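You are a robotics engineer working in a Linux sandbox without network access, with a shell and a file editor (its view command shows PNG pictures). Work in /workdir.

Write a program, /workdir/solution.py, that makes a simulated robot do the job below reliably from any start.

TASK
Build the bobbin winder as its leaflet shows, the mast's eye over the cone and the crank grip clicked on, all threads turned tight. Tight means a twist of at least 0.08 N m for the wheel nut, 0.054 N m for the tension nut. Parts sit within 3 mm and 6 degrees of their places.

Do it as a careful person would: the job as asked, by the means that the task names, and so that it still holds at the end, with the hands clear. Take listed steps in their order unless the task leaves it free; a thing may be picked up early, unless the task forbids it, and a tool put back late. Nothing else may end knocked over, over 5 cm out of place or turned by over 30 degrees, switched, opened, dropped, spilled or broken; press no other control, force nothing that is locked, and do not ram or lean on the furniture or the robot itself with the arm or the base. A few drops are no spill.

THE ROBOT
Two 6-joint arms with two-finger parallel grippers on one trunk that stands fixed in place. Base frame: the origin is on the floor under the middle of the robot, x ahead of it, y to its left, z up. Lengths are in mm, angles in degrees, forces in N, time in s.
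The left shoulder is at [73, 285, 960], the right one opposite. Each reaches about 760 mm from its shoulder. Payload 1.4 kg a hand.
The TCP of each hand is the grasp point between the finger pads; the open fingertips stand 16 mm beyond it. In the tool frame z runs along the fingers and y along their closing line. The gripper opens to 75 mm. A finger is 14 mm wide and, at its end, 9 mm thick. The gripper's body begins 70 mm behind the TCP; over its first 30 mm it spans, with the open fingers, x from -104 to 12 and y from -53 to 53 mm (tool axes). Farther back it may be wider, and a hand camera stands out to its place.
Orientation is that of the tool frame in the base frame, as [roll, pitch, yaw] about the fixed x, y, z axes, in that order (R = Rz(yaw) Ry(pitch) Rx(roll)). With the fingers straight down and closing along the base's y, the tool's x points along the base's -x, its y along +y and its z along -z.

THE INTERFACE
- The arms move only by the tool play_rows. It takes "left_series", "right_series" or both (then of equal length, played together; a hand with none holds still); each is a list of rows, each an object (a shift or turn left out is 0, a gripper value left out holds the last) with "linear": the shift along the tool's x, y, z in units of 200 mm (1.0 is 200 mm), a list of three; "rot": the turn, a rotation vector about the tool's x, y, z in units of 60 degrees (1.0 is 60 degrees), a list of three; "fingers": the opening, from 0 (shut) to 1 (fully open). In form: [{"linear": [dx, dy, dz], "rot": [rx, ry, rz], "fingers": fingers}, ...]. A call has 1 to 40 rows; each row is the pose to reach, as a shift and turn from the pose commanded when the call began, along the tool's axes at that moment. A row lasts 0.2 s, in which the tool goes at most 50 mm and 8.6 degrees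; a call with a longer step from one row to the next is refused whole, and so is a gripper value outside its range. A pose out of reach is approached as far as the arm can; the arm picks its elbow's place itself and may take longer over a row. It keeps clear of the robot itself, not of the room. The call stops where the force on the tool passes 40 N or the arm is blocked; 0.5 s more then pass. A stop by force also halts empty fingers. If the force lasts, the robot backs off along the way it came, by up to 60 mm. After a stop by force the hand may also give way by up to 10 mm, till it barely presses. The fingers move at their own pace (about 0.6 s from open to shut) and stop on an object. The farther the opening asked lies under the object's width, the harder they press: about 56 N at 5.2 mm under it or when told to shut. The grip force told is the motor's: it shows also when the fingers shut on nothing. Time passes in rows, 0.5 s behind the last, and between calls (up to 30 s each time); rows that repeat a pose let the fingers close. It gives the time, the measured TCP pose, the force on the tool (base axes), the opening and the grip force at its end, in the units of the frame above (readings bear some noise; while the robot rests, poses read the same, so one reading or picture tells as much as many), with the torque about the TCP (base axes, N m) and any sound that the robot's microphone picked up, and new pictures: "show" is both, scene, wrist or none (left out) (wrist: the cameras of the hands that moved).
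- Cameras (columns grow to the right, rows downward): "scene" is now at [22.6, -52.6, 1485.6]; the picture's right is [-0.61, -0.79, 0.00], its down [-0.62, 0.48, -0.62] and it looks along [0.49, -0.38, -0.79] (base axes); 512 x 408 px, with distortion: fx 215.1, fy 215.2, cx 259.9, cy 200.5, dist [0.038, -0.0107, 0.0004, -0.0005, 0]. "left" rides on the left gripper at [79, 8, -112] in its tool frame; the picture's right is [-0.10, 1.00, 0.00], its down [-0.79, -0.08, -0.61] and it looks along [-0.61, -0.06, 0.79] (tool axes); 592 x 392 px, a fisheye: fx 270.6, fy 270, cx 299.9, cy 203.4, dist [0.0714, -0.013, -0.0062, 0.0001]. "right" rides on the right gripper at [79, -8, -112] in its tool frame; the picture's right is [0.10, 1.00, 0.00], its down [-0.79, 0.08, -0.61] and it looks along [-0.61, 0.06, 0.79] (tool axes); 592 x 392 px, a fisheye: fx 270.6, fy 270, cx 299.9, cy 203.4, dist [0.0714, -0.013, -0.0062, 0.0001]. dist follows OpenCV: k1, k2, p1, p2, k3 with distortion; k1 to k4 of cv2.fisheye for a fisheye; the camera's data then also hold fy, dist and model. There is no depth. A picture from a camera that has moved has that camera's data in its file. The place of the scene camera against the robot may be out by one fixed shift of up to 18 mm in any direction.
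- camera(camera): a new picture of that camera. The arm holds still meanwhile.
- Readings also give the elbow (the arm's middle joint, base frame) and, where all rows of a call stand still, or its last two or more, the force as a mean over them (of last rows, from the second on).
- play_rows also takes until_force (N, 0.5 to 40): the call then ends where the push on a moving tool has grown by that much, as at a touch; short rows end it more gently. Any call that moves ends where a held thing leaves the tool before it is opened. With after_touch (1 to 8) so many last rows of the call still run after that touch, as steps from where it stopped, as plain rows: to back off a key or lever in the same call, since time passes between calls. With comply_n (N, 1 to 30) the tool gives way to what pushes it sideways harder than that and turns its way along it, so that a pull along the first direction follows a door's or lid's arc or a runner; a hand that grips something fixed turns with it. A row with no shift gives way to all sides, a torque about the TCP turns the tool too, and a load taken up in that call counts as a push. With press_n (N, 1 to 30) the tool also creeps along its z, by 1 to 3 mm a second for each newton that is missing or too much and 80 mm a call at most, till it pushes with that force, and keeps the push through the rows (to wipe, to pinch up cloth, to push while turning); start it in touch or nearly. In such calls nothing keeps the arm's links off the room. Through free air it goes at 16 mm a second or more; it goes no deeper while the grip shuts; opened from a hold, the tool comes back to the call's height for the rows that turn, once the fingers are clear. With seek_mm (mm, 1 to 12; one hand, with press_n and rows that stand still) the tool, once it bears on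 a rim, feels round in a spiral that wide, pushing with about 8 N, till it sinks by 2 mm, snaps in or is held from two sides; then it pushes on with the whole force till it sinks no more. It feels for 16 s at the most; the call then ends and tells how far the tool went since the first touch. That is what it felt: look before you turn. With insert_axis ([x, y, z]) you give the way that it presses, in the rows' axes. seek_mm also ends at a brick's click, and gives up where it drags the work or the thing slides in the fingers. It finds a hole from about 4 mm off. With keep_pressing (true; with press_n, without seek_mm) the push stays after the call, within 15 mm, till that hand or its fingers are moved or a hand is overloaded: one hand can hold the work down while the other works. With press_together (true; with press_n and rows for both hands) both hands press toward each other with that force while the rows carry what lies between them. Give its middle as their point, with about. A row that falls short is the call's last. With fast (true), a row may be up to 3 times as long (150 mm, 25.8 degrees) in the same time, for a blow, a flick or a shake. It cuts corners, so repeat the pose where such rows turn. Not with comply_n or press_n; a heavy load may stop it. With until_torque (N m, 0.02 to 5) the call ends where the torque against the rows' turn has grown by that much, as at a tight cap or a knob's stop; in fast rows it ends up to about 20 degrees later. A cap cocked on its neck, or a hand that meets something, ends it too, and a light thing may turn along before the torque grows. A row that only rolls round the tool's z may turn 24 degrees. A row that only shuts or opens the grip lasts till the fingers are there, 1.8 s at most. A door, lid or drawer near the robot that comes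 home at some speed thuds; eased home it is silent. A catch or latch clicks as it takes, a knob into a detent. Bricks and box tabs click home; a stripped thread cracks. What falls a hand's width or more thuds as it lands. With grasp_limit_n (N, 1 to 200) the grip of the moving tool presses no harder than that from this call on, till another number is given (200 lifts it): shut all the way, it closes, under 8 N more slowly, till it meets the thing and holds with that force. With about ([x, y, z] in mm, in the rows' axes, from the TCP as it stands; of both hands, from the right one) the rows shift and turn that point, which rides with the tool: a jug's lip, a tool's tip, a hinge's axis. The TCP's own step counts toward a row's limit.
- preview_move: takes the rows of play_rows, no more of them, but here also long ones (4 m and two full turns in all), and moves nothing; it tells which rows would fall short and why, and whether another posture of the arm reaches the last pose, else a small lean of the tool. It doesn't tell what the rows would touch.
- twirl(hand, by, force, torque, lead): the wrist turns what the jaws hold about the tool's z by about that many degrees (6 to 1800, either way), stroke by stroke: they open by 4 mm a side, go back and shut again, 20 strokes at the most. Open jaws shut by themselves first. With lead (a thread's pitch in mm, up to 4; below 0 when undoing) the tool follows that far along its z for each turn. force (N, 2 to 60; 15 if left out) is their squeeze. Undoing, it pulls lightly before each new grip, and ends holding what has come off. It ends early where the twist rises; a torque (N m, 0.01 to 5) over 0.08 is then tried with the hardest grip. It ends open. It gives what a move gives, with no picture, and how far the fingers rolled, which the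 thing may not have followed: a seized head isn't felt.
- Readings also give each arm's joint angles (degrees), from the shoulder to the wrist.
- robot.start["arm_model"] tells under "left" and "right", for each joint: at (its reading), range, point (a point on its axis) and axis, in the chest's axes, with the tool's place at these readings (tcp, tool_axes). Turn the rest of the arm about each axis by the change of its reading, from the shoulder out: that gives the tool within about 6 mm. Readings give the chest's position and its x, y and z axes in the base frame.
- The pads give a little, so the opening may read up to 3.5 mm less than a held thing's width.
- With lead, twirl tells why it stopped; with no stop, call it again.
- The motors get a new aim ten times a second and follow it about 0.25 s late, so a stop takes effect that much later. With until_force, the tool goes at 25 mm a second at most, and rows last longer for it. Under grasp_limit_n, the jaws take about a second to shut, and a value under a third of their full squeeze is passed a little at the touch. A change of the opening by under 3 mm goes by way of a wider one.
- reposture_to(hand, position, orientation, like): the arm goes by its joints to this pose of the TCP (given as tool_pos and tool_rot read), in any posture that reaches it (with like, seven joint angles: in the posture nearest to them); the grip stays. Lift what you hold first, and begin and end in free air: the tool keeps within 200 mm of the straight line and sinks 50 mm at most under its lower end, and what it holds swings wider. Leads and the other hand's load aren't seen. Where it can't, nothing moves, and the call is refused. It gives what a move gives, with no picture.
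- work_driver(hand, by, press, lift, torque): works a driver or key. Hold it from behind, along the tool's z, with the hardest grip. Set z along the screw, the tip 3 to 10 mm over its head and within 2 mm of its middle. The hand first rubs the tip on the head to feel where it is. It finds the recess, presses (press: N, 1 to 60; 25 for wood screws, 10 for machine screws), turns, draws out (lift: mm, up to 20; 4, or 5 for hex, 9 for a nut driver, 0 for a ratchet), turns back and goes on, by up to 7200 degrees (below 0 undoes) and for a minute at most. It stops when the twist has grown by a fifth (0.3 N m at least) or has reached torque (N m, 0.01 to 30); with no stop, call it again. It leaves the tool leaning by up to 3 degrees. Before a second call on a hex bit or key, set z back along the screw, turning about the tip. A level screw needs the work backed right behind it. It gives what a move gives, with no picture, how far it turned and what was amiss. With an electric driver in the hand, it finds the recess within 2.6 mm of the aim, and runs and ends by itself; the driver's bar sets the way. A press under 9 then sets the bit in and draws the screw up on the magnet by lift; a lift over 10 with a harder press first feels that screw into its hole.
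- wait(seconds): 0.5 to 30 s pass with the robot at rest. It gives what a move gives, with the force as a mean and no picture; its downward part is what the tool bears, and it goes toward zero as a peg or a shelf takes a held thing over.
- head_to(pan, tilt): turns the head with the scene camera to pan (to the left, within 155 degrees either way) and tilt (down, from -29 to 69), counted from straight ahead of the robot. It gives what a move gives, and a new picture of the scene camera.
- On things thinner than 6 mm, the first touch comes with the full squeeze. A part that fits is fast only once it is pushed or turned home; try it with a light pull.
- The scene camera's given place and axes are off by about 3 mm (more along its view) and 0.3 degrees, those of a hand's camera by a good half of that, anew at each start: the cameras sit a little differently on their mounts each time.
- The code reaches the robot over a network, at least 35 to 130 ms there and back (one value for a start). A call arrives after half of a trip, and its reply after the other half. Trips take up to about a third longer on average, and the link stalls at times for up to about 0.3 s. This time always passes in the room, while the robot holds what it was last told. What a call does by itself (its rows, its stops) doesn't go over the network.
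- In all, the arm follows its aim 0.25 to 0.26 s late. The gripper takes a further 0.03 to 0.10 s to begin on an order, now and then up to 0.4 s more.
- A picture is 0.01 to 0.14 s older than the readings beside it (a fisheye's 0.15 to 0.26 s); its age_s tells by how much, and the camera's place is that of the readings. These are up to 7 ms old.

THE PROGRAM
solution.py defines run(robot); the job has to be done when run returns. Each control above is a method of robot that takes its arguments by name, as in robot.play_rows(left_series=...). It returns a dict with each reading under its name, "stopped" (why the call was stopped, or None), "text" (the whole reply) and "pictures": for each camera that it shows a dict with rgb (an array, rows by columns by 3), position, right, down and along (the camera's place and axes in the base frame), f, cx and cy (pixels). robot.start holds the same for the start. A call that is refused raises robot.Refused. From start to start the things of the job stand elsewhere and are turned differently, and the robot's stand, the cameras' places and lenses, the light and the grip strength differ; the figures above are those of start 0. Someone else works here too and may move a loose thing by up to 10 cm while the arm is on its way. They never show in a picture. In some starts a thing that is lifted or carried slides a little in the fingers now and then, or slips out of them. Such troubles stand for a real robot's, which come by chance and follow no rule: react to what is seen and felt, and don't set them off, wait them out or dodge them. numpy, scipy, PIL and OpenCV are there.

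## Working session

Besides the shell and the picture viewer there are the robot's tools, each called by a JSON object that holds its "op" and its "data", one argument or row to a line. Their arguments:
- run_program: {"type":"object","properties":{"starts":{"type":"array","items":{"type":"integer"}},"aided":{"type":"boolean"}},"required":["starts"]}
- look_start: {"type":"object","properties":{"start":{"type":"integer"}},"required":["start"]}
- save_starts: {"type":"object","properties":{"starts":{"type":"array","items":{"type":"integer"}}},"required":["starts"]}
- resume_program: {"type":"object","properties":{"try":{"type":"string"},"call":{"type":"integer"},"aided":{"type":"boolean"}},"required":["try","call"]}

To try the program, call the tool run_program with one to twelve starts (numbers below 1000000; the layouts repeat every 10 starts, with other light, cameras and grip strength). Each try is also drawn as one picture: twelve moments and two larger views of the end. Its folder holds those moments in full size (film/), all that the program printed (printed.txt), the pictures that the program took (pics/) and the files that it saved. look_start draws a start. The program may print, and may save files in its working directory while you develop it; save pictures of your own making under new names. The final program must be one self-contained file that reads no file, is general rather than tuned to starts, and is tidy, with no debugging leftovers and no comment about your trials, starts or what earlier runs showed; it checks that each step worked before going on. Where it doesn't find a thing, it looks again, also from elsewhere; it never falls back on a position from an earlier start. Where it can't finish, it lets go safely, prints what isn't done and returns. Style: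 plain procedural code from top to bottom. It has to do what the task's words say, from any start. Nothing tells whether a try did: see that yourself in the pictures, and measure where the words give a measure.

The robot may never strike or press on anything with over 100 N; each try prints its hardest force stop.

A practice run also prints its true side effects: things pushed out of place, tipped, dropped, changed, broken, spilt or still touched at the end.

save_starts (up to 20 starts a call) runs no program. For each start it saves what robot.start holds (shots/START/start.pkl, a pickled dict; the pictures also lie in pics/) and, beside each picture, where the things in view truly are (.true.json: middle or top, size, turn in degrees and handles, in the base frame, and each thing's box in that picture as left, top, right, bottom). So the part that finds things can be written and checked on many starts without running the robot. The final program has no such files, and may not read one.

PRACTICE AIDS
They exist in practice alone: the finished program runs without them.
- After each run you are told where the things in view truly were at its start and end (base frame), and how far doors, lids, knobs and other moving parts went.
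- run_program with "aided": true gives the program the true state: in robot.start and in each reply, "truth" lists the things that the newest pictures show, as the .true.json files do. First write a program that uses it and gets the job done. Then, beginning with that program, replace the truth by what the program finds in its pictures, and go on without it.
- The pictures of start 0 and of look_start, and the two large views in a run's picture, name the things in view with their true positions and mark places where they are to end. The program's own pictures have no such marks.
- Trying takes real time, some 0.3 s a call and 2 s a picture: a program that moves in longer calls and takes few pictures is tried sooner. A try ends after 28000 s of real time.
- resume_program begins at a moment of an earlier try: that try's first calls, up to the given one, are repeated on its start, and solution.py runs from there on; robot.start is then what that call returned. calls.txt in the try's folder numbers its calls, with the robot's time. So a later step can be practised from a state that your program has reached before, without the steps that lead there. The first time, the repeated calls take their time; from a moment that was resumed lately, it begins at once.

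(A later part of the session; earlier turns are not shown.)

```bash
cd /workdir && cat src/d_see.py
```

```text
# ------------------------------------------------------------------ pictures

# Ridges of the +y finger that show in its hand's camera, from the pad outward.
FINGER_BACK = np.array([(5.9, 2.7, 14.7), (7.75, 6.4, -14.3), (8.4, 14.5, -35.3)])
FINGER_FRONT = np.array([(-6.4, 0, 14.7), (-17.1, 0, 2.7), (-34.6, 0, -24.3)])


def camera_pose(picture):
    left, _, right = np.linalg.svd(np.column_stack([picture["right"], picture["down"], picture["along"]]))
    return pose(left @ right, picture["position"])


def project(view, points):
    """Pixels of points that are given in the camera's frame."""
    lens, k = view.lens, view.lens["dist"]
    x, y, z = np.moveaxis(points, -1, 0)
    r = np.hypot(x, y) + 1e-9
    if lens["model"] == "fisheye":
        angle = np.minimum(np.arctan2(r, z), 1.5)
        scale = angle * np.polyval([*k[::-1], 1], angle ** 2) / r
        x, y = x * scale, y * scale
    else:
        x, y = x / np.maximum(z, r / 1.8), y / np.maximum(z, r / 1.8)
        q = x * x + y * y
        scale = np.polyval([k[4], k[1], k[0], 1], q)
        x, y = x * scale + 2 * k[2] * x * y + k[3] * (q + 2 * x * x), y * scale + k[2] * (q + 2 * y * y) + 2 * k[3] * x * y
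    return np.stack([x * lens["f"] + lens["cx"], y * lens["fy"] + lens["cy"]], -1)


def pixels(view, points):
    return project(view, apply(inv(view.T), points))


def rays(view, uv):
    """Directions in the base frame of these pixels."""
    lens = view.lens
    matrix = np.array([[lens["f"], 0, lens["cx"]], [0, lens["fy"], lens["cy"]], [0, 0, 1]])
    undistort = cv2.fisheye.undistortPoints if lens["model"] == "fisheye" else cv2.undistortPoints
    xy = undistort(np.array(uv, float).reshape(-1, 1, 2), matrix, np.array(lens["dist"], float))[:, 0]
    return unit(np.column_stack([xy, np.ones(len(xy))])) @ view.T[:3, :3].T


def at_height(view, uv, z):
    along = rays(view, uv)
    return view.T[:3, 3] + along * ((z - view.T[2, 3]) / np.minimum(along[:, 2:], -0.02))


def sample(image, uv, smooth=cv2.INTER_LINEAR):
    """The image's values at these pixels; zero outside it."""
    flat = np.reshape(uv, (-1, 2)).astype(np.float32)
    padded = np.resize(flat, (len(flat) // 1024 + 1, 1024, 2))
    values = cv2.remap(image, padded, None, smooth).reshape(-1, *image.shape[2:])
    return values[:len(flat)].reshape(np.shape(uv)[:-1] + image.shape[2:])


def shown(view, uv):
    return sample(view.open, uv, cv2.INTER_NEAREST) > 0


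def mount(hand, fault=None):
    """The camera's pose in the tool frame."""
    arm = job.arms[hand]
    return arm.mount @ motion((arm.fault if fault is None else fault)[..., 6:12])


def eye_of(view, fault=None):
    return tool_at(view.hand, view.q + bend(view.hand, view.q, view.play, fault), fault) @ mount(view.hand, fault)


def view_of(picture, hand=None):
    """A picture with its camera's pose and a mask of the pixels that the hand leaves open."""
    lens = {key: picture[key] for key in ("f", "fy", "cx", "cy", "dist", "model")}
    view = Record(rgb=picture["rgb"], lens=lens, hand=hand, T=camera_pose(picture))
    logs = cv2.GaussianBlur(np.log(view.rgb.astype(np.float32) + 20), (0, 0), 0.9)
    view.slopes = cv2.Sobel(logs, -1, 1, 0) / 8, cv2.Sobel(logs, -1, 0, 1) / 8
    view.open = np.zeros(view.rgb.shape[:2], np.uint8)
    view.open[3:-3, 3:-3] = 1
    if hand:
        arm = job.arms[hand]
        view.q, view.play, view.width = arm.q, arm.play, arm.width
        view.T = eye_of(view)
        rows, columns = np.indices(view.open.shape)
        view.open[np.hypot(columns - lens["cx"], rows - lens["cy"]) > 300] = 0
        hidden = np.zeros_like(view.open)
        hidden[272:, 125:475] = 1
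        outline = np.vstack([[(6, 0, 15)], FINGER_BACK, [(8, 23, -48), (8, 26, -66), (-20, 20, -75), (-60, 0, -62)], FINGER_FRONT[::-1]])
        for side in (1, -1):
            finger = (outline + [0, arm.width / 2, 0]) * [1, side, 1]
            cv2.fillPoly(hidden, [project(view, apply(inv(mount(hand)), finger)).round().astype(np.int32)], 1)
        view.open[cv2.dilate(hidden, np.ones((5, 5), np.uint8)) > 0] = 0
    return view


def look(hand):
    return view_of(job.robot.camera(camera=hand)["pictures"][hand], hand)


# ------------------------------------------------------------------ outlines

def circuit(s, gap):
    """Centres and outward directions of points round a solid."""
    a, b = s.half
    count = max(4, int(np.pi / 2 * s.r.max() / gap)) if s.r.max() > 1 else 1
    corners = np.array([(a, b), (-a, b), (-a, -b), (a, -b), (a, b)])
    centres, angles = [], []
    for k in range(4):
        straight = int(np.ceil(norm(corners[k + 1] - corners[k]) / gap))
        share = np.r_[np.zeros(count), (np.arange(straight) + 0.5) / max(straight, 1)]
        centres.append(corners[k] + share[:, None] * (corners[k + 1] - corners[k]))
        angles.append((k + np.r_[(np.arange(count) + 0.5) / count, np.ones(straight)]) * np.pi / 2)
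    centres, angles = np.vstack(centres), np.concatenate(angles)
    return np.column_stack([centres, 0 * angles]), np.column_stack([np.cos(angles), np.sin(angles), 0 * angles])


def solid_edges(s, eye, gap):
    """Rows of place, tangent, outward direction and weight (1 for the outline, 0.5 for a ridge)."""
    eye = apply(inv(s.T), eye)
    centres, out = circuit(s, gap)
    r, z = np.r_[s.bore, s.r, s.bore, s.bore], np.r_[s.z[0], s.z, s.z[-1], s.z[0]]
    dr, dz = np.diff(r), np.diff(z)
    length = np.hypot(dr, dz) + 1e-9
    nr, nz = dz / length, -dr / length
    facing = nr[:, None] * (np.sum((eye - centres) * out, 1) - r[:-1, None]) + nz[:, None] * (eye[2] - z[:-1, None])
    rows = []
    for i in range(1, len(r) - (1 if s.bore else 2)):
        below, above = facing[i - 1] > 0, facing[i] > 0
        if dr[i - 1] * dz[i] - dz[i - 1] * dr[i] > 0:
            sharp = nr[i - 1] * nr[i] + nz[i - 1] * nz[i] < 0.75
            rows.append(np.column_stack([centres + r[i] * out + z[i] * UP, np.cross(UP, out),
                                         unit((nr[i - 1] + nr[i]) * out + (nz[i - 1] + nz[i]) * UP),
                                         np.where(below != above, 1, 0.5)])[(below != above) | (below & sharp)])
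    for i in np.flatnonzero(dz[:len(r) - 3] > 1.5):
        following = np.roll(facing[i], -1)
        for k in np.flatnonzero((facing[i] > 0) != (following > 0)):
            share, j = facing[i, k] / (facing[i, k] - following[k]), (k + 1) % len(out)
            side, centre = unit(out[k] + share * (out[j] - out[k])), centres[k if abs(out[k, :2]).min() > 1e-6 else j]
            count = int(length[i] / gap) + 1
            along = (np.arange(count)[:, None] + 0.5) / count
            rest = np.r_[unit(dr[i] * side + dz[i] * UP), nr[i] * side + nz[i] * UP, 1]
            rows.append(np.column_stack([centre + (r[i] + along * dr[i]) * side + (z[i] + along * dz[i]) * UP, np.tile(rest, (count, 1))]))
    E = np.vstack(rows)
    return np.column_stack([apply(s.T, E[:, :3]), E[:, 3:6] @ s.T[:3, :3].T, E[:, 6:9] @ s.T[:3, :3].T, E[:, 9]])


def hides(s, points, eye, grow=0.0):
    """Which points the solid hides from the eye."""
    back = inv(s.T)
    points = apply(back, points)
    way = apply(back, eye) - points
    way[abs(way) < 1e-6] = 1e-6
    wide = s.half + s.r.max() + grow
    a, b = (np.r_[-wide, s.z[0] - grow] - points) / way, (np.r_[wide, s.z[-1] + grow] - points) / way
    enter, leave = np.maximum(np.minimum(a, b).max(1), 0), np.minimum(np.maximum(a, b).min(1), 1)
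    hit = leave > enter
    if hit.any():
        share = enter[hit, None] + (leave - enter)[hit, None] * (np.arange(24) + 0.5) / 24
        inside = points[hit, None] + share[..., None] * way[hit, None]
        radius = norm(np.maximum(abs(inside[..., :2]) - s.half, 0), axis=-1)
        hit[hit] = ((radius < np.interp(inside[..., 2], s.z, s.r) + grow) & (radius >= s.bore - grow)).any(1)
    return hit


def outline(view, shape, T, cover=()):
    """The edges of a shape at T that neither it nor the solids in cover hide, in the shape's frame."""
    eye = apply(inv(T), view.T[:3, 3])
    gap = np.clip(norm(eye) / 130, 1, 3)
    E = np.vstack([solid_edges(s, eye, gap * (2.5 if s.half.max() > 20 else 1)) for s in shape])
    for s in shape:
        E = E[~hides(s, E[:, :3] + 0.3 * E[:, 6:9] + 0.3 * unit(eye - E[:, :3]), eye)]
    for s in cover:
        E = E[~hides(s, apply(T, E[:, :3] + 2.5 * unit(eye - E[:, :3])), view.T[:3, 3], 0.8)]
    return E


def in_picture(view, E, T):
    """Pixels and outward normals of edge points."""
    seen = inv(view.T) @ T
    uv, ahead, outside = project(view, apply(seen, E[:, :3] + 0.1 * np.array([0 * E[:, :3], E[:, 3:6], E[:, 6:9]])))
    normal = unit(ahead - uv)[:, ::-1] * [1, -1]
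    return uv, normal * np.where(np.sum(normal * (outside - uv), 1) < 0, -1, 1)[:, None]


def nearest_edges(image, uv, normal, reach):
    """Distance along each normal to the likeliest edge in the picture, and that edge's contrast."""
    offsets = np.arange(-reach - 1, reach + 1.01, 0.5)
    colours = sample(image, uv[:, None] + offsets[:, None] * normal[:, None], cv2.INTER_CUBIC)
    slope = norm(colours[:, 2:] - colours[:, :-2], axis=2)
    contrast = (slope / (colours[:, 1:-1].mean(2) + 25))[:, 1:-1]
    contrast = contrast * ((slope[:, 1:-1] >= slope[:, :-2]) & (slope[:, 1:-1] > slope[:, 2:]))
    best = np.argmax(np.clip(contrast, 0, 0.15) ** 0.5 * np.exp(-0.5 * (offsets[2:-2] / (0.6 * reach)) ** 2), 1)
    i = np.arange(len(uv))
    a, b, c = slope[i, best], slope[i, best + 1], slope[i, best + 2]
    return offsets[best + 2] + 0.25 * np.clip((a - c) / np.minimum(a - 2 * b + c, -1e-6), -1, 1), contrast[i, best]


def fit_edges(view, edges_at, T, spread, reaches, expected=None):
    """Fits edges to the picture from the pose T on. spread is the doubt about the expected pose.

    Gives the pose, what the picture tells about it (info), the share of edges that were met
    (score) and their number.
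    """
    image, expected, grown = view.rgb.astype(np.float32), T if expected is None else expected, 0.0
    prior = np.zeros((7, 7))
    prior[:6, :6], prior[6, 6] = inv(spread) if np.ndim(spread) == 2 else np.diag(1 / np.square(spread)), 1 / 0.3 ** 2
    for reach in reaches:
        E, uv, normal = edges_at(T)
        if len(E) < 8:
            return Record(T=expected, info=np.zeros((6, 6)), score=0.0, count=0, view=view)
        offset, contrast = nearest_edges(image, uv, normal, reach)
        offset = offset - grown
        met = np.clip(contrast / 0.06, 0, 1) ** 2 / (1 + (offset / (0.3 * reach + 0.2)) ** 2) ** 2
        moved = project(view, apply(inv(view.T) @ T, E[:, :3] + 0.05 * np.eye(3)[:, None]))
        slopes = np.sum((moved - uv) * normal, -1).T / 0.05
        J = np.column_stack([np.radians(np.cross(E[:, :3], slopes)), slopes, np.ones(len(E))])
        weight = met * E[:, 9] / (0.45 * reach) ** 2
        info = J.T @ (J * weight[:, None])
        step = np.linalg.solve(info + prior, J.T @ (weight * offset) - prior @ np.r_[step_of(inv(expected) @ T), grown])
        T, grown = T @ motion(step[:6]), grown + step[6]
    info = info[:6, :6] - np.outer(info[6, :6], info[6, :6]) / (info[6, 6] + prior[6, 6])
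    return Record(T=T, info=info, score=np.average(met, weights=E[:, 9]), count=len(E), view=view)


def visible_edges(view, shape, T, cover):
    E = outline(view, shape, T, cover)
    uv, normal = in_picture(view, E, T)
    keep = shown(view, uv)
    return E[keep], uv[keep], normal[keep]


def edge_strength(view, uv, normal):
    across = sample(view.slopes[0], uv) * normal[..., :1] + sample(view.slopes[1], uv) * normal[..., 1:]
    return np.minimum(norm(across, axis=-1), 0.1)


def fit(view, shape, T, spread, search=0.0, cover=(), guesses=(np.eye(4),)):
    """Fits a shape that is expected at T. Each guess about it is first shifted by up to search mm on the level."""
    starts, distance = [(0, T)], norm(T[:3, 3] - view.T[:3, 3])
    if search:
        grid = np.arange(0, search + 0.1, distance / 200)
        grid = np.r_[-grid[:0:-1], grid]
        shifts = np.stack(np.meshgrid(grid, grid, [0]), -1).reshape(-1, 3)
        for start in T @ np.array(guesses):
            E, _, normal = visible_edges(view, shape, start, cover)
            some = slice(None, None, len(E) // 110 + 1)
            if len(E) > 8:
                places = pixels(view, apply(start, E[some, :3]) + shifts[:, None])
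                scores = (edge_strength(view, places, normal[some]) * shown(view, places)) @ E[some, 9] / E[some, 9].sum()
                scores *= 1 - 0.2 * (norm(shifts, axis=1) / search) ** 2
                starts.append((scores.max(), shift(*shifts[np.argmax(scores)]) @ start))
    reaches = (7, 5, 4, 3, 3, 2, 2) if len(guesses) > 1 else (4, 3, 3, 2, 2)
    return max((fit_edges(view, lambda at: visible_edges(view, shape, at, cover), start, spread, reaches, T)
                for _, start in sorted(starts, key=lambda s: -s[0])[:min(len(guesses), 4)]), key=lambda found: found.score)


def fit_fingers(view):
    rows = []
    for ridge, out in ((FINGER_BACK, (0, 1, 0)), (FINGER_FRONT, (-1, -1, 0))):
        for a, b in zip(ridge, ridge[1:]):
            points = a + np.linspace(0.08, 0.92, 12)[:, None] * (b - a) + [0, view.width / 2, 0]
            rows.append(np.column_stack([points, np.tile(np.r_[unit(b - a), out, 1], (12, 1))]))
    E = np.vstack(rows)
    E = np.vstack([E, E * [1, -1, 1, 1, -1, 1, 1, -1, 1, 1]])
    return fit_edges(view, lambda at: (E, *in_picture(view, E, at)), view.T @ inv(mount(view.hand)),
                     (0.3, 0.3, 0.3, 2, 2, 2), (8, 6, 4, 3, 2, 2))


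# ------------------------------------------------------------------ calibration

def remember(found, site=None):
    """Keeps a fit for the calibration: of a thing that stands at this site, or of the hand's own fingers."""
    view = found.view
    doubt = np.array([0.15, 0.15, 0.15, 0.6, 0.6, 0.6] if site else [0.1, 0.1, 0.1, 0.5, 0.5, 0.5])
    weight = found.info - found.info @ np.linalg.solve(found.info + np.diag(doubt ** -2), found.info)
    job.sightings.append(Record(hand=view.hand, q=view.q, play=view.play, seen=inv(view.T) @ found.T,
                                weight=weight, site=site, slopes=None))


def sighting_miss(s, fault):
    if s.site is None:
        return step_of(mount(s.hand, fault) @ s.seen)
    return step_of(inv(s.site.T) @ eye_of(s, fault) @ s.seen)


def calibrate():
    """Adjusts both arms' faults, and the sites, to all sightings."""
    sites, size = list({id(s.site): s.site for s in job.sightings if s.site}.values()), len(USUAL_FAULT)
    column = {id(site): 2 * size + 3 * i for i, site in enumerate(sites)}
    prior = np.r_[np.tile(FAULT_SPREAD, 2), np.full(3 * len(sites), 30.0)] ** -2
    for _ in range(3):
        info = np.diag(prior)
        pull = prior * np.concatenate([USUAL_FAULT - job.arms[hand].fault for hand in HANDS] + [np.zeros(3 * len(sites))])
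        for s in job.sightings:
            fault = job.arms[s.hand].fault
            miss = sighting_miss(s, fault)
            if s.slopes is None:
                s.slopes = (sighting_miss(s, fault + 0.01 * np.eye(size)) - miss).T / 0.01
            J, used = s.slopes, size * HANDS.index(s.hand) + np.arange(size)
            if s.site:
                J, used = np.column_stack([J, -np.eye(6)[:, 2:5]]), np.r_[used, column[id(s.site)] + np.arange(3)]
            weight = s.weight / (1 + miss @ s.weight @ miss / 20)
            info[np.ix_(used, used)] += J.T @ weight @ J
            pull[used] -= J.T @ weight @ miss
        step = np.linalg.solve(info, pull)
        for i, hand in enumerate(HANDS):
            job.arms[hand].fault = job.arms[hand].fault + step[size * i:size * (i + 1)]
        for site in sites:
            site.T = site.T @ motion(np.r_[0, 0, step[column[id(site)]:][:3], 0])
```

```bash
cd /workdir && cat src/e_room.py src/g_handle.py
```

```text
# ------------------------------------------------------------------ the room

LEAFLET_WIDTH, LEAFLET_LEAN = 416.0, 20.0
LEAFLET = [solid([(0.1, 0), (0.1, 312)], at=turn("y", LEAFLET_LEAN) @ shift(1.5, 0, 0), half=(1.5, LEAFLET_WIDTH / 2))]
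PLATFORM = box((-250, -400, 800), (165, 400, 855))


def flat_map(view, frame, xs, ys):
    """The picture laid on a grid in the frame's xy plane, as log colours; NaN where it shows nothing."""
    x, y = np.meshgrid(xs, ys, indexing="ij")
    uv = pixels(view, apply(frame, np.stack([x, y, 0 * x], -1)))
    return np.where(shown(view, uv)[..., None], np.log(sample(view.rgb, uv).astype(np.float32) + 10), np.nan)


def band(grey, rows, columns):
    """For each cell, the mean over a rectangle that is given relative to it."""
    mean = cv2.blur(grey, (columns[1] - columns[0], rows[1] - rows[0]))
    return np.roll(mean, (-(rows[0] + rows[1]) // 2, -(columns[0] + columns[1]) // 2), (0, 1))


def best_place(view, centre, yaws, reach, rate, z=0.0):
    """The level pose round centre that rate likes best; rate gets a grey map with cells of 4 mm."""
    grid, best = np.arange(-reach - 300, reach + 300, 4.0), (-np.inf, None)
    for yaw in yaws:
        frame = shift(centre[0], centre[1], TABLE) @ turn("z", yaw)
        grey = flat_map(view, frame @ shift(0, 0, z), grid, grid).mean(2)
        scores = rate(np.nan_to_num(grey, nan=np.nanmedian(grey)).astype(np.float32))[75:-75, 75:-75]
        i, j = np.unravel_index(np.argmax(scores), scores.shape)
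        if scores[i, j] > best[0]:
            best = scores[i, j], frame @ shift(grid[i + 75], grid[j + 75], 0)
    return best


def rate_base(grey):
    """A dark, even plate of 260 x 100 mm with something lighter on all sides."""
    inside = np.maximum.reduce([band(grey, (a, a + 15), (-10, 10)) for a in (-30, -15, 0, 15)])
    sides = [band(grey, (a, a + 28), c) for a in (-28, 0) for c in ((-19, -15), (15, 19))]
    sides += [band(grey, r, (-10, 10)) for r in ((-39, -35), (35, 39))]
    steps = np.minimum(np.array(sides) - inside, 0.5)
    return steps.mean(0) + steps.min(0)


def rate_leaflet(grey):
    """The light foot of the leaflet, with the darker table before it."""
    steps = [band(grey, (0, 3), (c, c + 26)) - band(grey, (-3, 0), (c, c + 26)) for c in range(-52, 52, 26)]
    return np.minimum(steps, 0.7).mean(0)


def centre_leaflet(view, leaflet):
    """Shifts the leaflet along its foot to where its two sides show."""
    ys, half = np.arange(-340, 340, 2.0), int(LEAFLET_WIDTH / 4)
    grey = flat_map(view, leaflet @ turn("y", LEAFLET_LEAN - 90), np.arange(10, 150, 4.0), ys).mean(2)
    rise = np.clip(np.nan_to_num(grey[:, 4:] - grey[:, :-4]), -0.5, 0.5).sum(0)
    return leaflet @ shift(0, ys[half + 2:][np.argmax(rise[:-2 * half] - rise[2 * half:])], 0)


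def find_tape(view):
    """The bench's frame: on the rightmost yellow tape, with x along it and away from the robot."""
    ys, found = np.arange(-700, 500, 3.0), []
    for yaw in np.arange(-85, 85, 1.0):
        r, g, b = np.moveaxis(flat_map(view, turn("z", yaw) @ shift(0, 0, TABLE), np.arange(200, 900, 8.0), ys), 2, 0)
        yellow = np.nan_to_num(g - b - abs(r - g))
        ridge = np.clip(yellow - np.maximum(np.roll(yellow, 5, 1), np.roll(yellow, -5, 1)), -0.02, 0.25).mean(0)
        found += [(score, yaw, y) for score, y in zip(np.convolve(ridge, [0.25, 0.5, 0.25], "same"), ys) if score > 0.02]
    score, yaw, y = max(found, default=(0, 0, 0))
    score, yaw, y = max([f for f in found if f[0] > 0.6 * score and f[2] < y - 300] or [(score, yaw, y)])
    return score, turn("z", yaw) @ shift(0, y, TABLE)


def find_bench(view):
    """The poses of the bench (level with the leaflet's foot), the leaflet and the base, or None."""
    tape_score, bench = find_tape(view)
    yaw = heading(bench[:3, 0])
    leaflet_score, leaflet = max((best_place(view, apply(bench, (x, -250, 0)), yaw + np.arange(-7, 8), 100, rate_leaflet)
                                  for x in (550, 700, 850)), key=lambda found: found[0])
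    leaflet = centre_leaflet(view, leaflet)
    bench = bench @ shift((inv(bench) @ leaflet)[0, 3], 0, 0)
    _, base = best_place(view, apply(bench, (-170, -220, 0)), range(0, 180, 5), 140, rate_base, 15)
    base_score, base = best_place(view, base[:3, 3], heading(base[:3, 0]) + np.arange(-4, 5), 16, rate_base, 15)
    return (bench, leaflet, base) if tape_score > 0.04 and leaflet_score > 0.3 and base_score > 0.25 else None


def find_wall(views, bench):
    """How far right of the tape the table meets the side wall."""
    ys, steps = np.arange(-760, -440, 2.0), 0
    for view in views:
        grey = flat_map(view, bench, np.arange(-380, 120, 5.0), ys).mean(2)
        steps = steps + np.clip(np.nan_to_num(np.roll(grey, 3, 1) - np.roll(grey, -3, 1)), -0.3, 0.3).sum(0)
    return -ys[4:-4][np.argmax(np.convolve(steps, np.ones(5), "same")[4:-4])]


def set_room(bench, leaflet, wall, doubt):
    """Notes the fixed obstacles, each with a padding for the doubt about its place."""
    job.bench, job.leaflet, job.wall = bench, leaflet, wall
    other_leaflet = [solid([(0.1, 0), (0.1, 312)], at=turn("y", LEAFLET_LEAN) @ shift(1.5, 380, 0), half=(1.5, 300))]
    job.room = [(box((-400, -1200, 700), (1500, 1200, TABLE)), 0.0), (PLATFORM, 8.0),
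                (placed([box((-1500, -wall - 200, -100), (900, -wall, 900))], bench)[0], doubt),
                (placed(LEAFLET, leaflet)[0], doubt), (placed(other_leaflet, bench)[0], 22.0)]


def viewpoints(hand, target, distances, tilts=range(-20, 50, 10), turns=range(-60, 61, 15)):
    """Free tool poses from which the hand's camera shows the target above the fingers."""
    distance, tilt, yaw = (a.ravel() for a in np.meshgrid(distances, tilts, turns))
    middle = apply(job.arms[hand].mount, unit(np.array([0, -0.38, 1])) * distance[:, None])
    tools = shift(*target) @ pointing(heading(target - shoulder(hand)) + yaw, tilt) @ pose(place=-middle)
    return tools[gaps_at(hand, tools, 75, obstacles(hand), load_of(hand)).min(-1) > 25]


def others(thing, near, reach=260):
    """The solids of the other things round a place."""
    return [s for t in job.things if t is not thing and t.T is not None and norm(where(t)[:2, 3] - near[:2]) < reach
            for s in placed(t.shape, where(t))]


def sight_base(view, search=0.0):
    """Fits the base in a picture, widening the search as needed, and keeps a good fit for the calibration."""
    base, cover = job.base, others(job.base, job.base.T[:3, 3])
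    found = fit(view, base.shape, base.T, (0.6, 0.6, 0.6, 3, 3, 2), 0, cover)
    if search > 0 or found.score < 0.55:
        wide = [turn("z", a) @ shift(0, 0, z) for a in (-6, -3, 0, 3, 6) for z in (-12, 0, 12)]
        again = fit(view, base.shape, base.T, (3, 3, 4, 30, 30, 12), search or 8, cover, wide if search else wide[7:8])
        found = again if again.score > found.score + 0.02 else found
    found.good = found.score > 0.5 and found.count > 70
    if found.good:
        remember(found, base)
    return found


def where(thing):
    for hand, arm in job.arms.items():
        if arm.holds is thing:
            return tool(hand) @ thing.in_hand
    return thing.T


def calibrate_arm(hand):
    """Looks at the base from several sides; gives the pictures."""
    spots, views, been = viewpoints(hand, job.base.T[:3, 3], (230, 300, 380, 470)), [], []
    if not len(spots):
        return views
    distance = norm(spots[:, :3, 3] - job.base.T[:3, 3], axis=1)
    joints = joints_for(hand, spots)
    been.append(np.argmin(abs(distance - 220) + 3 * abs(joints[:, 5]) + abs(lean(spots) - 170)))
    for _ in range(5):
        been.append(np.argmax(norm(joints[:, None] - joints[been], axis=2).min(1) - 0.15 * distance))
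    for spot in spots[been[:1] + sorted(been[1:], key=lambda i: joints[i, 5])]:
        travel(hand, spot, 75)
        view = look(hand)
        fingers = fit_fingers(view)
        if fingers.score > 0.45:
            remember(fingers)
        known = sum(s.hand == hand and s.site is job.base for s in job.sightings)
        if not any(s.site for s in job.sightings):
            job.base.T = max((job.base.T @ turn("z", a) for a in (0, 180)),
                             key=lambda T: fit(view, job.base.shape, T, (3, 3, 4, 30, 30, 10), 45).score)
        sight_base(view, 45 if known < 2 else 20)
        calibrate()
        views.append(view)
    return views


def new_thing(kind, T=None, shape=None):
    thing = Record(kind=kind, shape=shape or SHAPES[kind], T=T, in_hand=None)
    job.things.append(thing)
    return thing


def wake(robot):
    """Takes over the robot's start readings and draws both arms back."""
    vars(job).clear()
    vars(job).update(robot=robot, things=[], sightings=[], room=[(PLATFORM, 8.0)], arms={
        hand: Record(q=None, aim=None, play=0.0, droop=np.zeros(6), fault=USUAL_FAULT, holds=None) for hand in HANDS})
    note_readings(robot.start)
    for hand, arm in job.arms.items():
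        arm.mount = inv(arm.aim) @ camera_pose(robot.start["pictures"][hand])
    for hand in HANDS:
        call("reposture_to", hand=hand, position=robot.start[hand + "_tool_pos"], orientation=robot.start[hand + "_tool_rot"])
    for hand in HANDS:
        slide(hand, parking(hand), 25)


def survey_room():
    """Finds the bench and the base with the head camera, then calibrates both arms on the base."""
    first = job.robot.start["head pan, tilt"][0]
    for pan, tilt in ((first, 55), (first - 20, 50), (first + 20, 50), (0, 45)):
        scene = view_of(call("head_to", pan=pan, tilt=tilt)["pictures"]["scene"])
        found = find_bench(scene)
        if found:
            break
    else:
        raise Trouble("the bench and the winder's base were not found")
    bench, leaflet, base = found
    wall = find_wall([scene], bench)
    set_room(bench, leaflet, wall, 25.0)
    job.base, views = new_thing("base", base), []
    for hand in sorted(HANDS, key=lambda h: norm(shoulder(h) - base[:3, 3])):
        views += calibrate_arm(hand)
        park(hand)
    offset = shift(*(job.base.T - base)[:3, 3])
    set_room(offset @ bench, offset @ leaflet, wall, 8.0)
    return views


# ------------------------------------------------------------------ picking and placing

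# For each kind: the width where it is held, the height of the fingers' lowest corner over its foot, the squeeze.
GRIPS = {"washer": (22, -2, 56), "wheel": (26, 13, 56), "wheel nut": (22, 2, 56), "crank grip": (17, 17, 56),
         "spindle": (18, 13, 56), "tyre": (27, 2, 56), "bobbin": (20, 2, 56), "disc": (26, -2, 56),
         "spring": (11, 5, 56), "tension nut": (18, 2, 56), "rod": (6, 55, 56), "seat": (20, 11, 56), "cone": (27, 62, 56)}
TILTS, TURNS = np.meshgrid(np.arange(0, 61, 5.0), np.arange(-100, 101, 10.0), indexing="ij")


def grasp_at(foot, yaw, tilt, low):
    """The tool pose at which the fingertips straddle an upright part, down to low above its foot."""
    height = low + 7 * (np.cos(np.radians(tilt)) + abs(np.sin(np.radians(tilt))))
    return pose(place=foot + np.multiply.outer(height, UP)) @ pointing(yaw, tilt) @ shift(0, 0, -9)


def rate_grasps(hand, foot, part, opening, rise, slabs):
    """The cost of holding the part at this place for each tilt and turn; also the yaws."""
    yaws = heading(foot - shoulder(hand)) + TURNS
    tools = shift(0, 0, np.array([2, 0.4 * rise, rise])[:, None, None]) @ grasp_at(foot, yaws, TILTS, GRIPS[part.kind][1])
    gaps = gaps_at(hand, tools, opening, slabs).min(0)
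    cost = np.sum(np.maximum(12 - gaps, 0) ** 2, -1) / 12 + 1000 * (gaps.min(-1) < 1)
    cost += np.maximum(10 - room_in_joints(joints_for(hand, tools)).min(0), 0) + (TURNS / 35) ** 2
    return cost, yaws


def plan_carry(part, goal, rise):
    """The hand, the tilt and the two yaws with which the part is best taken from where it stands to goal."""
    width, slabs, plans = GRIPS[part.kind][0], obstacles(skip=[part]), []
    for hand in HANDS:
        take, take_yaws = rate_grasps(hand, part.T[:3, 3], part, width + 14, 45, slabs)
        put, put_yaws = rate_grasps(hand, goal, part, width + 8, rise, slabs)
        costs = take.min(1) + put.min(1) + (TILTS[:, 0] / 18) ** 2
        i = np.argmin(costs)
        plans.append(Record(cost=costs[i], hand=hand, tilt=TILTS[i, 0],
                            take=take_yaws[i, np.argmin(take[i])], put=put_yaws[i, np.argmin(put[i])]))
    return min(plans, key=lambda plan: plan.cost)


def sight_standing(view, part, search):
    """Corrects the place of an upright part; its height is kept."""
    found = fit(view, above_felt(part.shape, part.T), part.T, (0.4, 0.4, 0.4, search, search, 0.3), search, others(part, part.T[:3, 3]))
    part.T = shift(*(found.T - part.T)[:2, 3], 0) @ part.T
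    return found


def pick(hand, part, yaw, tilt):
    """Takes an upright part."""
    arm, (width, low, squeeze) = job.arms[hand], GRIPS[part.kind]
    part.T = shift(*part.T[:3, 3]) @ turn("z", yaw)
    travel(hand, shift(0, 0, 45) @ grasp_at(part.T[:3, 3], yaw, tilt, low), 75)
    sight_standing(look(hand), part, 12)
    slide(hand, shift(0, 0, 14) @ grasp_at(part.T[:3, 3], yaw, tilt, low), 12, width + 14)
    for _ in range(3):
        arrive(hand, grasp_at(part.T[:3, 3], yaw, tilt, low), 1.0, 2)
        sight_standing(look(hand), part, 3)
        if norm((tool(hand) - grasp_at(part.T[:3, 3], yaw, tilt, low))[:3, 3]) < 1.3:
            break
    before = inv(tool(hand)) @ part.T
    grip(hand, 0, squeeze)
    before[1, 3] = 0
    part.in_hand = part.grasped = before
    arm.holds = part
    slide(hand, shift(0, 0, 45) @ tool(hand), 10)


def ray_in(part, hand):
    """The direction from the hand's camera to the held part's foot, in the part's frame."""
    return unit(-(inv(part.grasped) @ mount(hand))[:3, 3])


def sight_held(view, part):
    """Corrects the place of a part in the hand. How far it is from the camera hardly shows, and is kept."""
    ray, spread = ray_in(part, view.hand), np.diag(np.square([0.5, 1.0, 0.5, 1.5, 1.5, 1.5]))
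    spread[3:, 3:] -= (1.5 ** 2 - 0.25 ** 2) * np.outer(ray, ray)
    found = fit(view, part.shape, tool(view.hand) @ part.grasped, spread)
    part.in_hand = inv(tool(view.hand)) @ found.T
    return found


def thread_on(hand, part, mouth, yaw, depth, attempts=6):
    """Finds the fit whose mouth is at this place of the base with the held part's foot, and enters by depth."""
    arm = job.arms[hand]

    def measure(tag):
        view = look(hand)
        place = apply(sight_base(view).T, mouth)
        sight_held(view, part)
        miss = where(part)[:3, 3] - place
        trace(tag, hand, part, mouth, miss)
        return place, miss

    def over(place, height):
        upright = pose(part.grasped[:3, :3], part.in_hand[:3, 3])
        return shift(*place + height * UP) @ turn("z", yaw) @ inv(upright)

    travel(hand, over(apply(job.base.T, mouth), 20))
    place, miss = measure("hover")
    for attempt in range(attempts):
        for _ in range(5):
            arrive(hand, over(place, 3), 0.8, 2)
            place, miss = measure("near")
            if norm(miss[:2]) < 0.7:
                break
        press(hand, shift(0, 0, -miss[2] - depth - 1) @ arm.goal)
        place, miss = measure("down")
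        if miss[2] < -0.6 * depth and norm(miss[:2]) < 3:
            return True
        ray = ray_in(part, hand)
        if abs(miss[2]) < 4:
            part.grasped = part.grasped @ shift(*ray * (-miss[2] - 0.3) / ray[2])
            part.in_hand = part.in_hand @ shift(*ray * (-miss[2] - 0.3) / ray[2])
    return False
```

```bash
cd /workdir && cat dev/hook.py dev/aid.py dev/build.sh dev/put.py dev/exp4.py dev/exp5.py dev/common.py dev/fits.py dev/lg.sh
```

```text
# ---- dev only
import pickle as _pk, time as _time, sys as _sys, traceback as _tb, os as _os
np.set_printoptions(precision=2,suppress=True,linewidth=200)
class _Proxy:
    def __init__(s,robot): s.r=robot; s.start=robot.start; s.Refused=robot.Refused; s.n=0; s.f=open('calls.pkl','wb'); s.truth={}; s.note('start',{},robot.start); s.last=robot.start
    def note(s,name,k,r):
        if r.get('truth'): s.newest=r['truth']
        for t in r.get('truth',[]):
            key=t['name']
            if key=='tension disc':
                ds=[k_ for k_ in s.truth if k_.startswith(key)]; near=[k_ for k_ in ds if norm(np.subtract(s.truth[k_]['centre'],t['centre']))<5]
                key=near[0] if near else key+str(len(ds))
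            s.truth[key]=t
        rr=dict(r); rr['pictures']={c:{a:b for a,b in p.items() if a!='rgb'} for c,p in r.get('pictures',{}).items()}
        _pk.dump(('call',s.n,name,k,rr),s.f); s.f.flush(); s.last=r if 'clock' in r else s.last
    def __getattr__(s,name):
        def f(**k):
            s.n+=1; r=getattr(s.r,name)(**k); s.note(name,k,r); return r
        return f
def log(*a):
    t=' '.join(str(round(float(x),2)) if isinstance(x,(float,np.floating)) else str(x) for x in a)
    with open('log.txt','a') as f: f.write(f'[{job.robot.n} {job.robot.last["clock"]:.0f}] {t}\n')
def save(*a): _pk.dump(a,job.robot.f); job.robot.f.flush()
_view_of=view_of
def view_of(picture,hand=None):
    v=_view_of(picture,hand); v.n=job.robot.n; save('view',v.n,{k:x for k,x in vars(v).items() if k not in('rgb','open','slopes')},{h:(a.fault,a.mount) for h,a in job.arms.items()}); return v
_fit=fit
def fit(view,shape,T,spread,search=0.,cover=(),guesses=(np.eye(4),)):
    f=_fit(view,shape,T,spread,search,cover,guesses); name=[k for k,x in SHAPES.items() if x is shape]; f.name=name
    if _sys._getframe(1).f_code.co_name not in _QUIET: save('fit',view.n,name[0] if name else shape,T,f.T,f.score,f.count,view.T,list(cover))
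    return f
_QUIET=set()
def checkpoint(tag):
    log('CHECKPOINT',tag); st={k:v for k,v in vars(job).items() if k not in('robot',)}
    _pk.dump((st,job.robot.truth),open(f'ckpt_{job.robot.n}.pkl','wb'))
def restore(robot,path):
    st,truth=_pk.load(open(path,'rb')); vars(job).clear(); vars(job).update(st); job.robot=robot; robot.truth=truth; robot.n=int(path.split('_')[-1][:-4]); robot.newest=[]
    for t in job.things:
        if t.kind in SHAPES and not getattr(t,'own_shape',False): t.shape=SHAPES[t.kind]
_run=globals().get('run')
def run(robot):
    p=_Proxy(robot); job.robot=p; t0=_time.process_time()
    try: (globals().get('main') or _run)(p)
    except Exception: log(_tb.format_exc()); print(_tb.format_exc()[-400:])
    log('END cpu',_time.process_time()-t0)
def sounds(): return [l for l in job.robot.last['text'].split(chr(10)) if not l.startswith(('left','right','chest','head','clock'))]
def resume(robot,run,n): restore(robot,_glob.glob(f'/workdir/runs/{run}_*/ckpt_{n}.pkl')[0])
import glob as _glob
NAMES={'washer':'thrust washer','wheel':'drive wheel','wheel nut':'wheel nut','crank grip':'crank grip','spindle':'winder spindle','tyre':'rubber tyre','bobbin':'plastic bobbin','disc':'tension disc0','disc2':'tension disc1','spring':'tension spring','tension nut':'tension nut','rod':'cone rod','seat':'cone seat','cone':'winding cone'}
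def true_base():
    b=job.robot.truth['winder base']; return shift(*b['centre'][:2],TABLE)@turn('z',b['yaw'])
def from_truth():
    tr=job.robot.truth; off=job.base.T@inv(true_base()); log('base off',step_of(inv(true_base())@job.base.T))
    job.parts={}
    for k,n in NAMES.items():
        if n in tr: t=tr[n]; job.parts[k]=new_thing(k.rstrip('2'),off@shift(*t['centre'][:2],t['foot_top_z'][0]))
        else: log('no truth for',n)
def true_of(part,near=None):
    n=NAMES.get(part.kind,'thread mast').rstrip('0'); off=true_base()@inv(job.base.T); p=apply(off,where(part)[:3,3])
    ts=[t for t in job.robot.newest if t['name']==n]
    if not ts: return None
    t=min(ts,key=lambda t:norm(np.array(t['centre'])-p)); return np.r_[apply(inv(true_base()),t['centre'])-[0,0,t['size'][2]/2],t['tilt'],t['yaw']]
def trace(tag,hand,part,mouth,miss):
    t=true_of(part); R=job.base.T[:3,:3]
    log(' ',tag,'miss',(miss@R).round(1),'true',None if t is None else (t-np.r_[mouth,0,0]).round(1),'lean',round(lean(where(part)),1),'slip',step_of(inv(part.grasped)@part.in_hand)[3:].round(1),'F',job.arms[hand].force)
#!/bin/sh
# usage: build.sh [experiment file]; "final" leaves the hook out
cd /workdir
if [ "$1" = final ]; then cat src/*.py > solution.py; else cat src/*.py dev/hook.py dev/aid.py $1 > solution.py; fi
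python -m py_compile solution.py && wc -l solution.py
def put(name,at,top,depth,rest,stop):
    part=job.parts[name]; plan=plan_carry(part,apply(job.base.T,(*at,stop)),top-stop+25); log(name,plan)
    hand=plan.hand; park(other(hand)); arm=job.arms[hand]
    pick(hand,part,plan.take,plan.tilt); log('width',arm.width,job.robot.last[hand+'_finger_force'])
    if arm.width<4: arm.holds=None; grip(hand,75); return
    ok=thread_on(hand,part,(*at,top),plan.put,depth); log('inserted',ok); print(name,ok,end='; ')
    press(hand,shift(0,0,stop-apply(inv(job.base.T),where(part)[:3,3])[2])@tool(hand),4); v=look(hand); trace('low',hand,part,(*at,rest),where(part)[:3,3]-apply(sight_base(v).T,(*at,rest)))
    relax(hand); grip(hand,GRIPS[part.kind][0]+10); arm.holds=None; part.T=job.base.T@shift(*at,rest)
    slide(hand,shift(0,0,45)@tool(hand),10,None); calibrate(); v=look(hand); b=sight_base(v); f=fit(v,part.shape,b.T@shift(*at,rest),(1,1,1,.5,.5,3)); log('after',f.score,(inv(b.T)@f.T)[:3,3],true_of(part))
    checkpoint(name)
def put(name,at,top,depth,rest,stop):
    part=job.parts[name]; plan=plan_carry(part,apply(job.base.T,(*at,stop)),top-stop+25); log(name,plan)
    hand=plan.hand; park(other(hand)); arm=job.arms[hand]
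    pick(hand,part,plan.take,plan.tilt); log('width',arm.width,job.robot.last[hand+'_finger_force'])
    if arm.width<4: arm.holds=None; grip(hand,75); return
    ok=thread_on(hand,part,(*at,top),plan.put,depth); log('inserted',ok); print(name,ok,end='; ')
    press(hand,shift(0,0,stop-apply(inv(job.base.T),where(part)[:3,3])[2])@tool(hand),4); v=look(hand); trace('low',hand,part,(*at,rest),where(part)[:3,3]-apply(sight_base(v).T,(*at,rest)))
    relax(hand); grip(hand,GRIPS[part.kind][0]+10); arm.holds=None; part.T=job.base.T@shift(*at,rest)
    slide(hand,shift(0,0,45)@tool(hand),10,None); calibrate(); v=look(hand); b=sight_base(v); f=fit(v,part.shape,b.T@shift(*at,rest),(1,1,1,.5,.5,3)); log('after',f.score,(inv(b.T)@f.T)[:3,3],true_of(part))
    checkpoint(name)

def main(robot):
    wake(robot); views=survey_room()
    for h in HANDS: log(h,job.arms[h].fault,sum(s.hand==h and s.site is not None for s in job.sightings),sum(s.hand==h and s.site is None for s in job.sightings))
    from_truth(); checkpoint('survey')
    put('washer',AXLE,AXLE_TOP,9,20,24); put('wheel',AXLE,AXLE_TOP,9,25,24)
    part=job.parts['wheel nut']; hand='right'; arm=job.arms[hand]
    pick(hand,part,heading(part.T[:3,3]-shoulder(hand))+40,0); log('width',arm.width); checkpoint('nut picked')
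    yaw=heading(job.base.T[:3,3]-shoulder(hand))+70
    thread_on(hand,part,(*AXLE,AXLE_TOP),yaw,4,1); checkpoint('nut on')
    C=shift(*where(part)[:3,3])
    def tr(tag):
        v=look(hand); b=sight_base(v); sight_held(v,part); trace(tag,hand,part,(*AXLE,AXLE_TOP),where(part)[:3,3]-apply(b.T,(*AXLE,AXLE_TOP))); log('     M',job.robot.last[hand+'_moment'],[l for l in job.robot.last['text'].split(chr(10)) if 'sound' in l or 'heard' in l])
    for i in range(6):
        for k in range(3): press(hand,C@turn('z',-8)@inv(C)@arm.goal,30)
        tr('turn')
    checkpoint('turned'); press(hand,shift(0,0,10)@arm.goal); tr('pull')

def main(robot):
    resume(robot,'012',147)
    part=job.parts['wheel nut']; hand='right'; arm=job.arms[hand]
    relax(hand); grip(hand,30); arm.holds=None; part.T=job.base.T@shift(*AXLE,56.3)
    yaw0=heading(job.base.T[:3,3]-shoulder(hand))
    def tr(tag):
        v=look(hand); log(tag,true_of(part),'M',job.robot.last[hand+'_moment'],'F',arm.force,job.robot.last[hand+'_finger_force'],'lag',(joints_for(hand,arm.aim,AS_READ)-arm.q-arm.lead).round(1),sounds())
    for force in (12,12,12,12,12,12,12,12,12,12,20,30,45,56):
        slide(hand,grasp_at(part.T[:3,3],yaw0+80,0,2.5),40); arrive(hand,grasp_at(part.T[:3,3],yaw0+80,0,2.5),1.,2,4)
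        grip(hand,0,force); C=shift(*part.T[:3,3])
        for k in range(4):
            G=arm.goal; true=joints_for(hand,C@turn('z',-np.arange(1,9)*5.)@inv(C)@G); aims=true-bend(hand,true-bend(hand,true))+arm.lead; arm.goal=tool_at(hand,true[-1]); play(hand,[*aims,aims[-1],aims[-1]])
            if k%2: tr(force)
            elif sounds(): log(sounds())
        relax(hand); grip(hand,30); t=true_of(part); part.T=job.base.T@shift(*AXLE,t[2])
import sys,glob,pickle,time,os
for f in sorted(glob.glob('/workdir/src/*.py')): exec(compile(open(f).read(),f,'exec'),globals())
np.set_printoptions(precision=2,suppress=True,linewidth=200)
def canvas(view,sc=2,g=.7):
    im=cv2.resize(view.rgb[...,::-1],None,fx=sc,fy=sc,interpolation=cv2.INTER_CUBIC); return (255*(im/255.)**g).astype(np.uint8)
def dots(im,uv,sc,col=(0,255,0),r=12):
    for p in np.reshape(uv,(-1,2)):
        if abs(p).max()<2000: cv2.circle(im,tuple(np.round(((p+.5)*sc-.5)*16).astype(int)),r,col,-1,cv2.LINE_AA,4)
def draw(im,view,shape,T,sc,col=(0,255,0),cover=(),r=12): dots(im,visible_edges(view,shape,T,cover)[1],sc,col,r)
def sheet(ims,cols,name='/workdir/out/a.png'):
    H=max(i.shape[0] for i in ims);W=max(i.shape[1] for i in ims)
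    ims=[np.pad(i,((0,H-i.shape[0]),(0,W-i.shape[1]),(0,0))) for i in ims]
    while len(ims)%cols: ims.append(ims[0]*0)
    cv2.imwrite(name,np.vstack([np.hstack(ims[i:i+cols]) for i in range(0,len(ims),cols)]))
def label(im,t,at=(3,14),col=(0,255,255)):
    im=np.ascontiguousarray(im); cv2.putText(im,str(t),tuple(map(int,at)),0,.45,col,1,cv2.LINE_AA); return im
def load(run):
    run=sorted(glob.glob(f'/workdir/runs/{run}*'))[-1]; out=[]
    with open(run+'/calls.pkl','rb') as f:
        while True:
            try: out.append(pickle.load(f))
            except Exception: break
    return run,out
def get_view(run,L,n,hand=None):
    v=[e for e in L if e[0]=='view' and e[1]==n and (hand is None or e[2]['hand']==hand)][-1]; d=v[2]; cam=d['hand'] or 'scene'
    ns=[e[1] for e in L if e[0]=='call' and cam in e[4]['pictures']]; fs=sorted(glob.glob(f'{run}/pics/*_{cam}.png'),key=lambda f:int(os.path.basename(f).split('_')[0]))
    pic=dict([e for e in L if e[0]=='call' and e[1]==n][0][4]['pictures'][cam]); pic['rgb']=cv2.imread(fs[ns.index(n)-len(ns)])[...,::-1].copy()
    job.arms={h:Record(fault=f if len(f)==14 else np.r_[f+np.r_[0,-1.7,1.5,-1.4,np.zeros(8)],0,0],mount=m,q=d.get('q'),play=d.get('play'),width=d.get('width'),holds=None) for h,(f,m) in v[3].items()}
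    view=view_of(pic,d['hand']); view.n=n; return view
def reading(r,h): return pose(Rotation.from_euler('xyz',r[h+'_tool_rot'],degrees=True).as_matrix(),r[h+'_tool_pos'])
def crop(v,shape,T,p,half=13,size=220,raw=False,cover=(),more=()):
    c=pixels(v,apply(T,p)); d=norm(apply(T,p)-v.T[:3,3]); hp=half*270/d; sc=size/2/hp
    M=np.array([[sc,0,size/2-sc*c[0]],[0,sc,size/2-sc*c[1]]]); im=cv2.warpAffine(v.rgb[...,::-1],M,(size,size),flags=cv2.INTER_CUBIC).astype(float)
    lo,hi=np.percentile(im,[1,98]); im=(255*np.clip((im-lo*.6)/(hi-lo*.6+1),0,1)**.8).astype(np.uint8)
    if not raw:
        for (sh,TT,cv),col in zip([(shape,T,cover)]+list(more),[(0,0,255),(0,255,0),(255,255,0),(255,0,255)]*9):
            for u in visible_edges(v,sh,TT,cv)[1]:
                if abs(M@np.r_[u,1]).max()<2000: cv2.circle(im,tuple(np.round((M@np.r_[u,1])*16).astype(int)),13,col,-1,cv2.LINE_AA,4)
    return im[::-1,::-1].copy()
def dimfit(make,P,free,items,spread,iters=4,prior=1.5):
    """items: records with view,T,cover. Gauss-Newton on the shape's numbers with poses free."""
    from scipy.spatial import cKDTree
    P=dict(P); P0=dict(P)
    for it in range(iters):
        H=np.eye(len(free))/prior**2; g=np.array([(P0[k]-P[k])/prior**2 for k in free]); sc=[]
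        for m in items:
            v=m.view; T0=getattr(m,'T0',m.T); f=fit_edges(v,lambda at:visible_edges(v,make(P),at,m.cover),m.T,spread,(3,2,2),T0); m.T=f.T; m.score=f.score; sc.append(f.score)
            E,uv,nn=visible_edges(v,make(P),m.T,m.cover)
            if len(E)<10: continue
            reach=3 if it<iters-2 else 2
            off,con=nearest_edges(v.rgb.astype(np.float32),uv,nn,reach); w=np.clip(con/.06,0,1)**2/(1+(off/(.3*reach+.2))**2)**2*E[:,9]
            moved=project(v,apply(inv(v.T)@m.T,E[:,:3]+.05*np.eye(3)[:,None])); sl=np.sum((moved-uv)*nn,-1).T/.05
            Jp=np.column_stack([np.radians(np.cross(E[:,:3],sl)),sl]); Jd=[]
            for k in free:
                E2=outline(v,make({**P,k:P[k]+.05}),m.T); d,i=cKDTree(np.c_[E2[:,:3],E2[:,6:9]*2]).query(np.c_[E[:,:3],E[:,6:9]*2]); dd=E2[i,:3]-E[:,:3]; dd-=np.sum(dd*E[:,3:6],1,keepdims=True)*E[:,3:6]
                Jd.append(np.where(norm(dd,axis=1)<.08,np.sum(dd*sl,1)/.05,0))
            Jd=np.array(Jd).T; A=Jp.T@(Jp*w[:,None])+np.diag(1/np.square(spread)); B=Jp.T@(Jd*w[:,None])
            H+=Jd.T@(Jd*w[:,None])-B.T@np.linalg.solve(A,B); g+=Jd.T@(w*off)-B.T@np.linalg.solve(A,Jp.T@(w*off)-step_of(inv(T0)@m.T)/np.square(spread))
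        st=np.linalg.solve(H,g)
        for k,s in zip(free,st): P[k]+=float(np.clip(1.3*s,-1,1))
    print('score',np.round(np.mean(sc),3),len(items),{k:(round(P[k],2),round(float(s),2)) for k,s in zip(free,np.sqrt(np.diag(inv(H))))})
    return P
# usage: fits.py run zoom(0=whole) n n n ... : overlays of logged fits
exec(open('/workdir/dev/common.py').read())
run,L=load(sys.argv[1]); zoom=float(sys.argv[2]); ims=[]
ns=[]
for a in sys.argv[3:]:
    if '-' in a: lo,hi=map(int,a.split('-')); ns+=[e[1] for e in L if e[0]=='view' and lo<=e[1]<=hi]
    else: ns.append(int(a))
for n in ns:
    v=get_view(run,L,n); sc=zoom or 1; im=canvas(v,sc); txt=str(n)
    for e in L:
        if e[0]=='fit' and e[1]==n:
            sh=SHAPES[e[2]] if isinstance(e[2],str) else e[2]; v.T=e[7]
            if os.environ.get('RAW') is None: draw(im,v,sh,e[4],sc,(0,255,0) if e[2]=='base' else (0,0,255),e[8],9 if sc<3 else 14)
            txt+=f' {e[2] if isinstance(e[2],str) else "?"} {e[5]:.2f}'
    if zoom:
        w,h=int(230/zoom),int(200/zoom); cy=int(os.environ.get('CY',160)); im=im[int(max(cy-h,0)*sc):int((cy+h)*sc),int((300-w)*sc):int((300+w)*sc)]
    else: im=im[:330]
    ims.append(label(im[::-1,::-1],txt[:70]))
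sheet(ims,4 if zoom else 3)
#!/bin/sh
# lg.sh start [from-line-pattern]
f=$(ls -d /workdir/runs/*_start$1 | tail -1)/log.txt
if [ -n "$2" ]; then sed -n "/$2/,\$p" $f; else cat $f; fi | sed 's/np.float64//g; s/  */ /g; s/\[ /[/g' | cut -c1-${W:-170}
```

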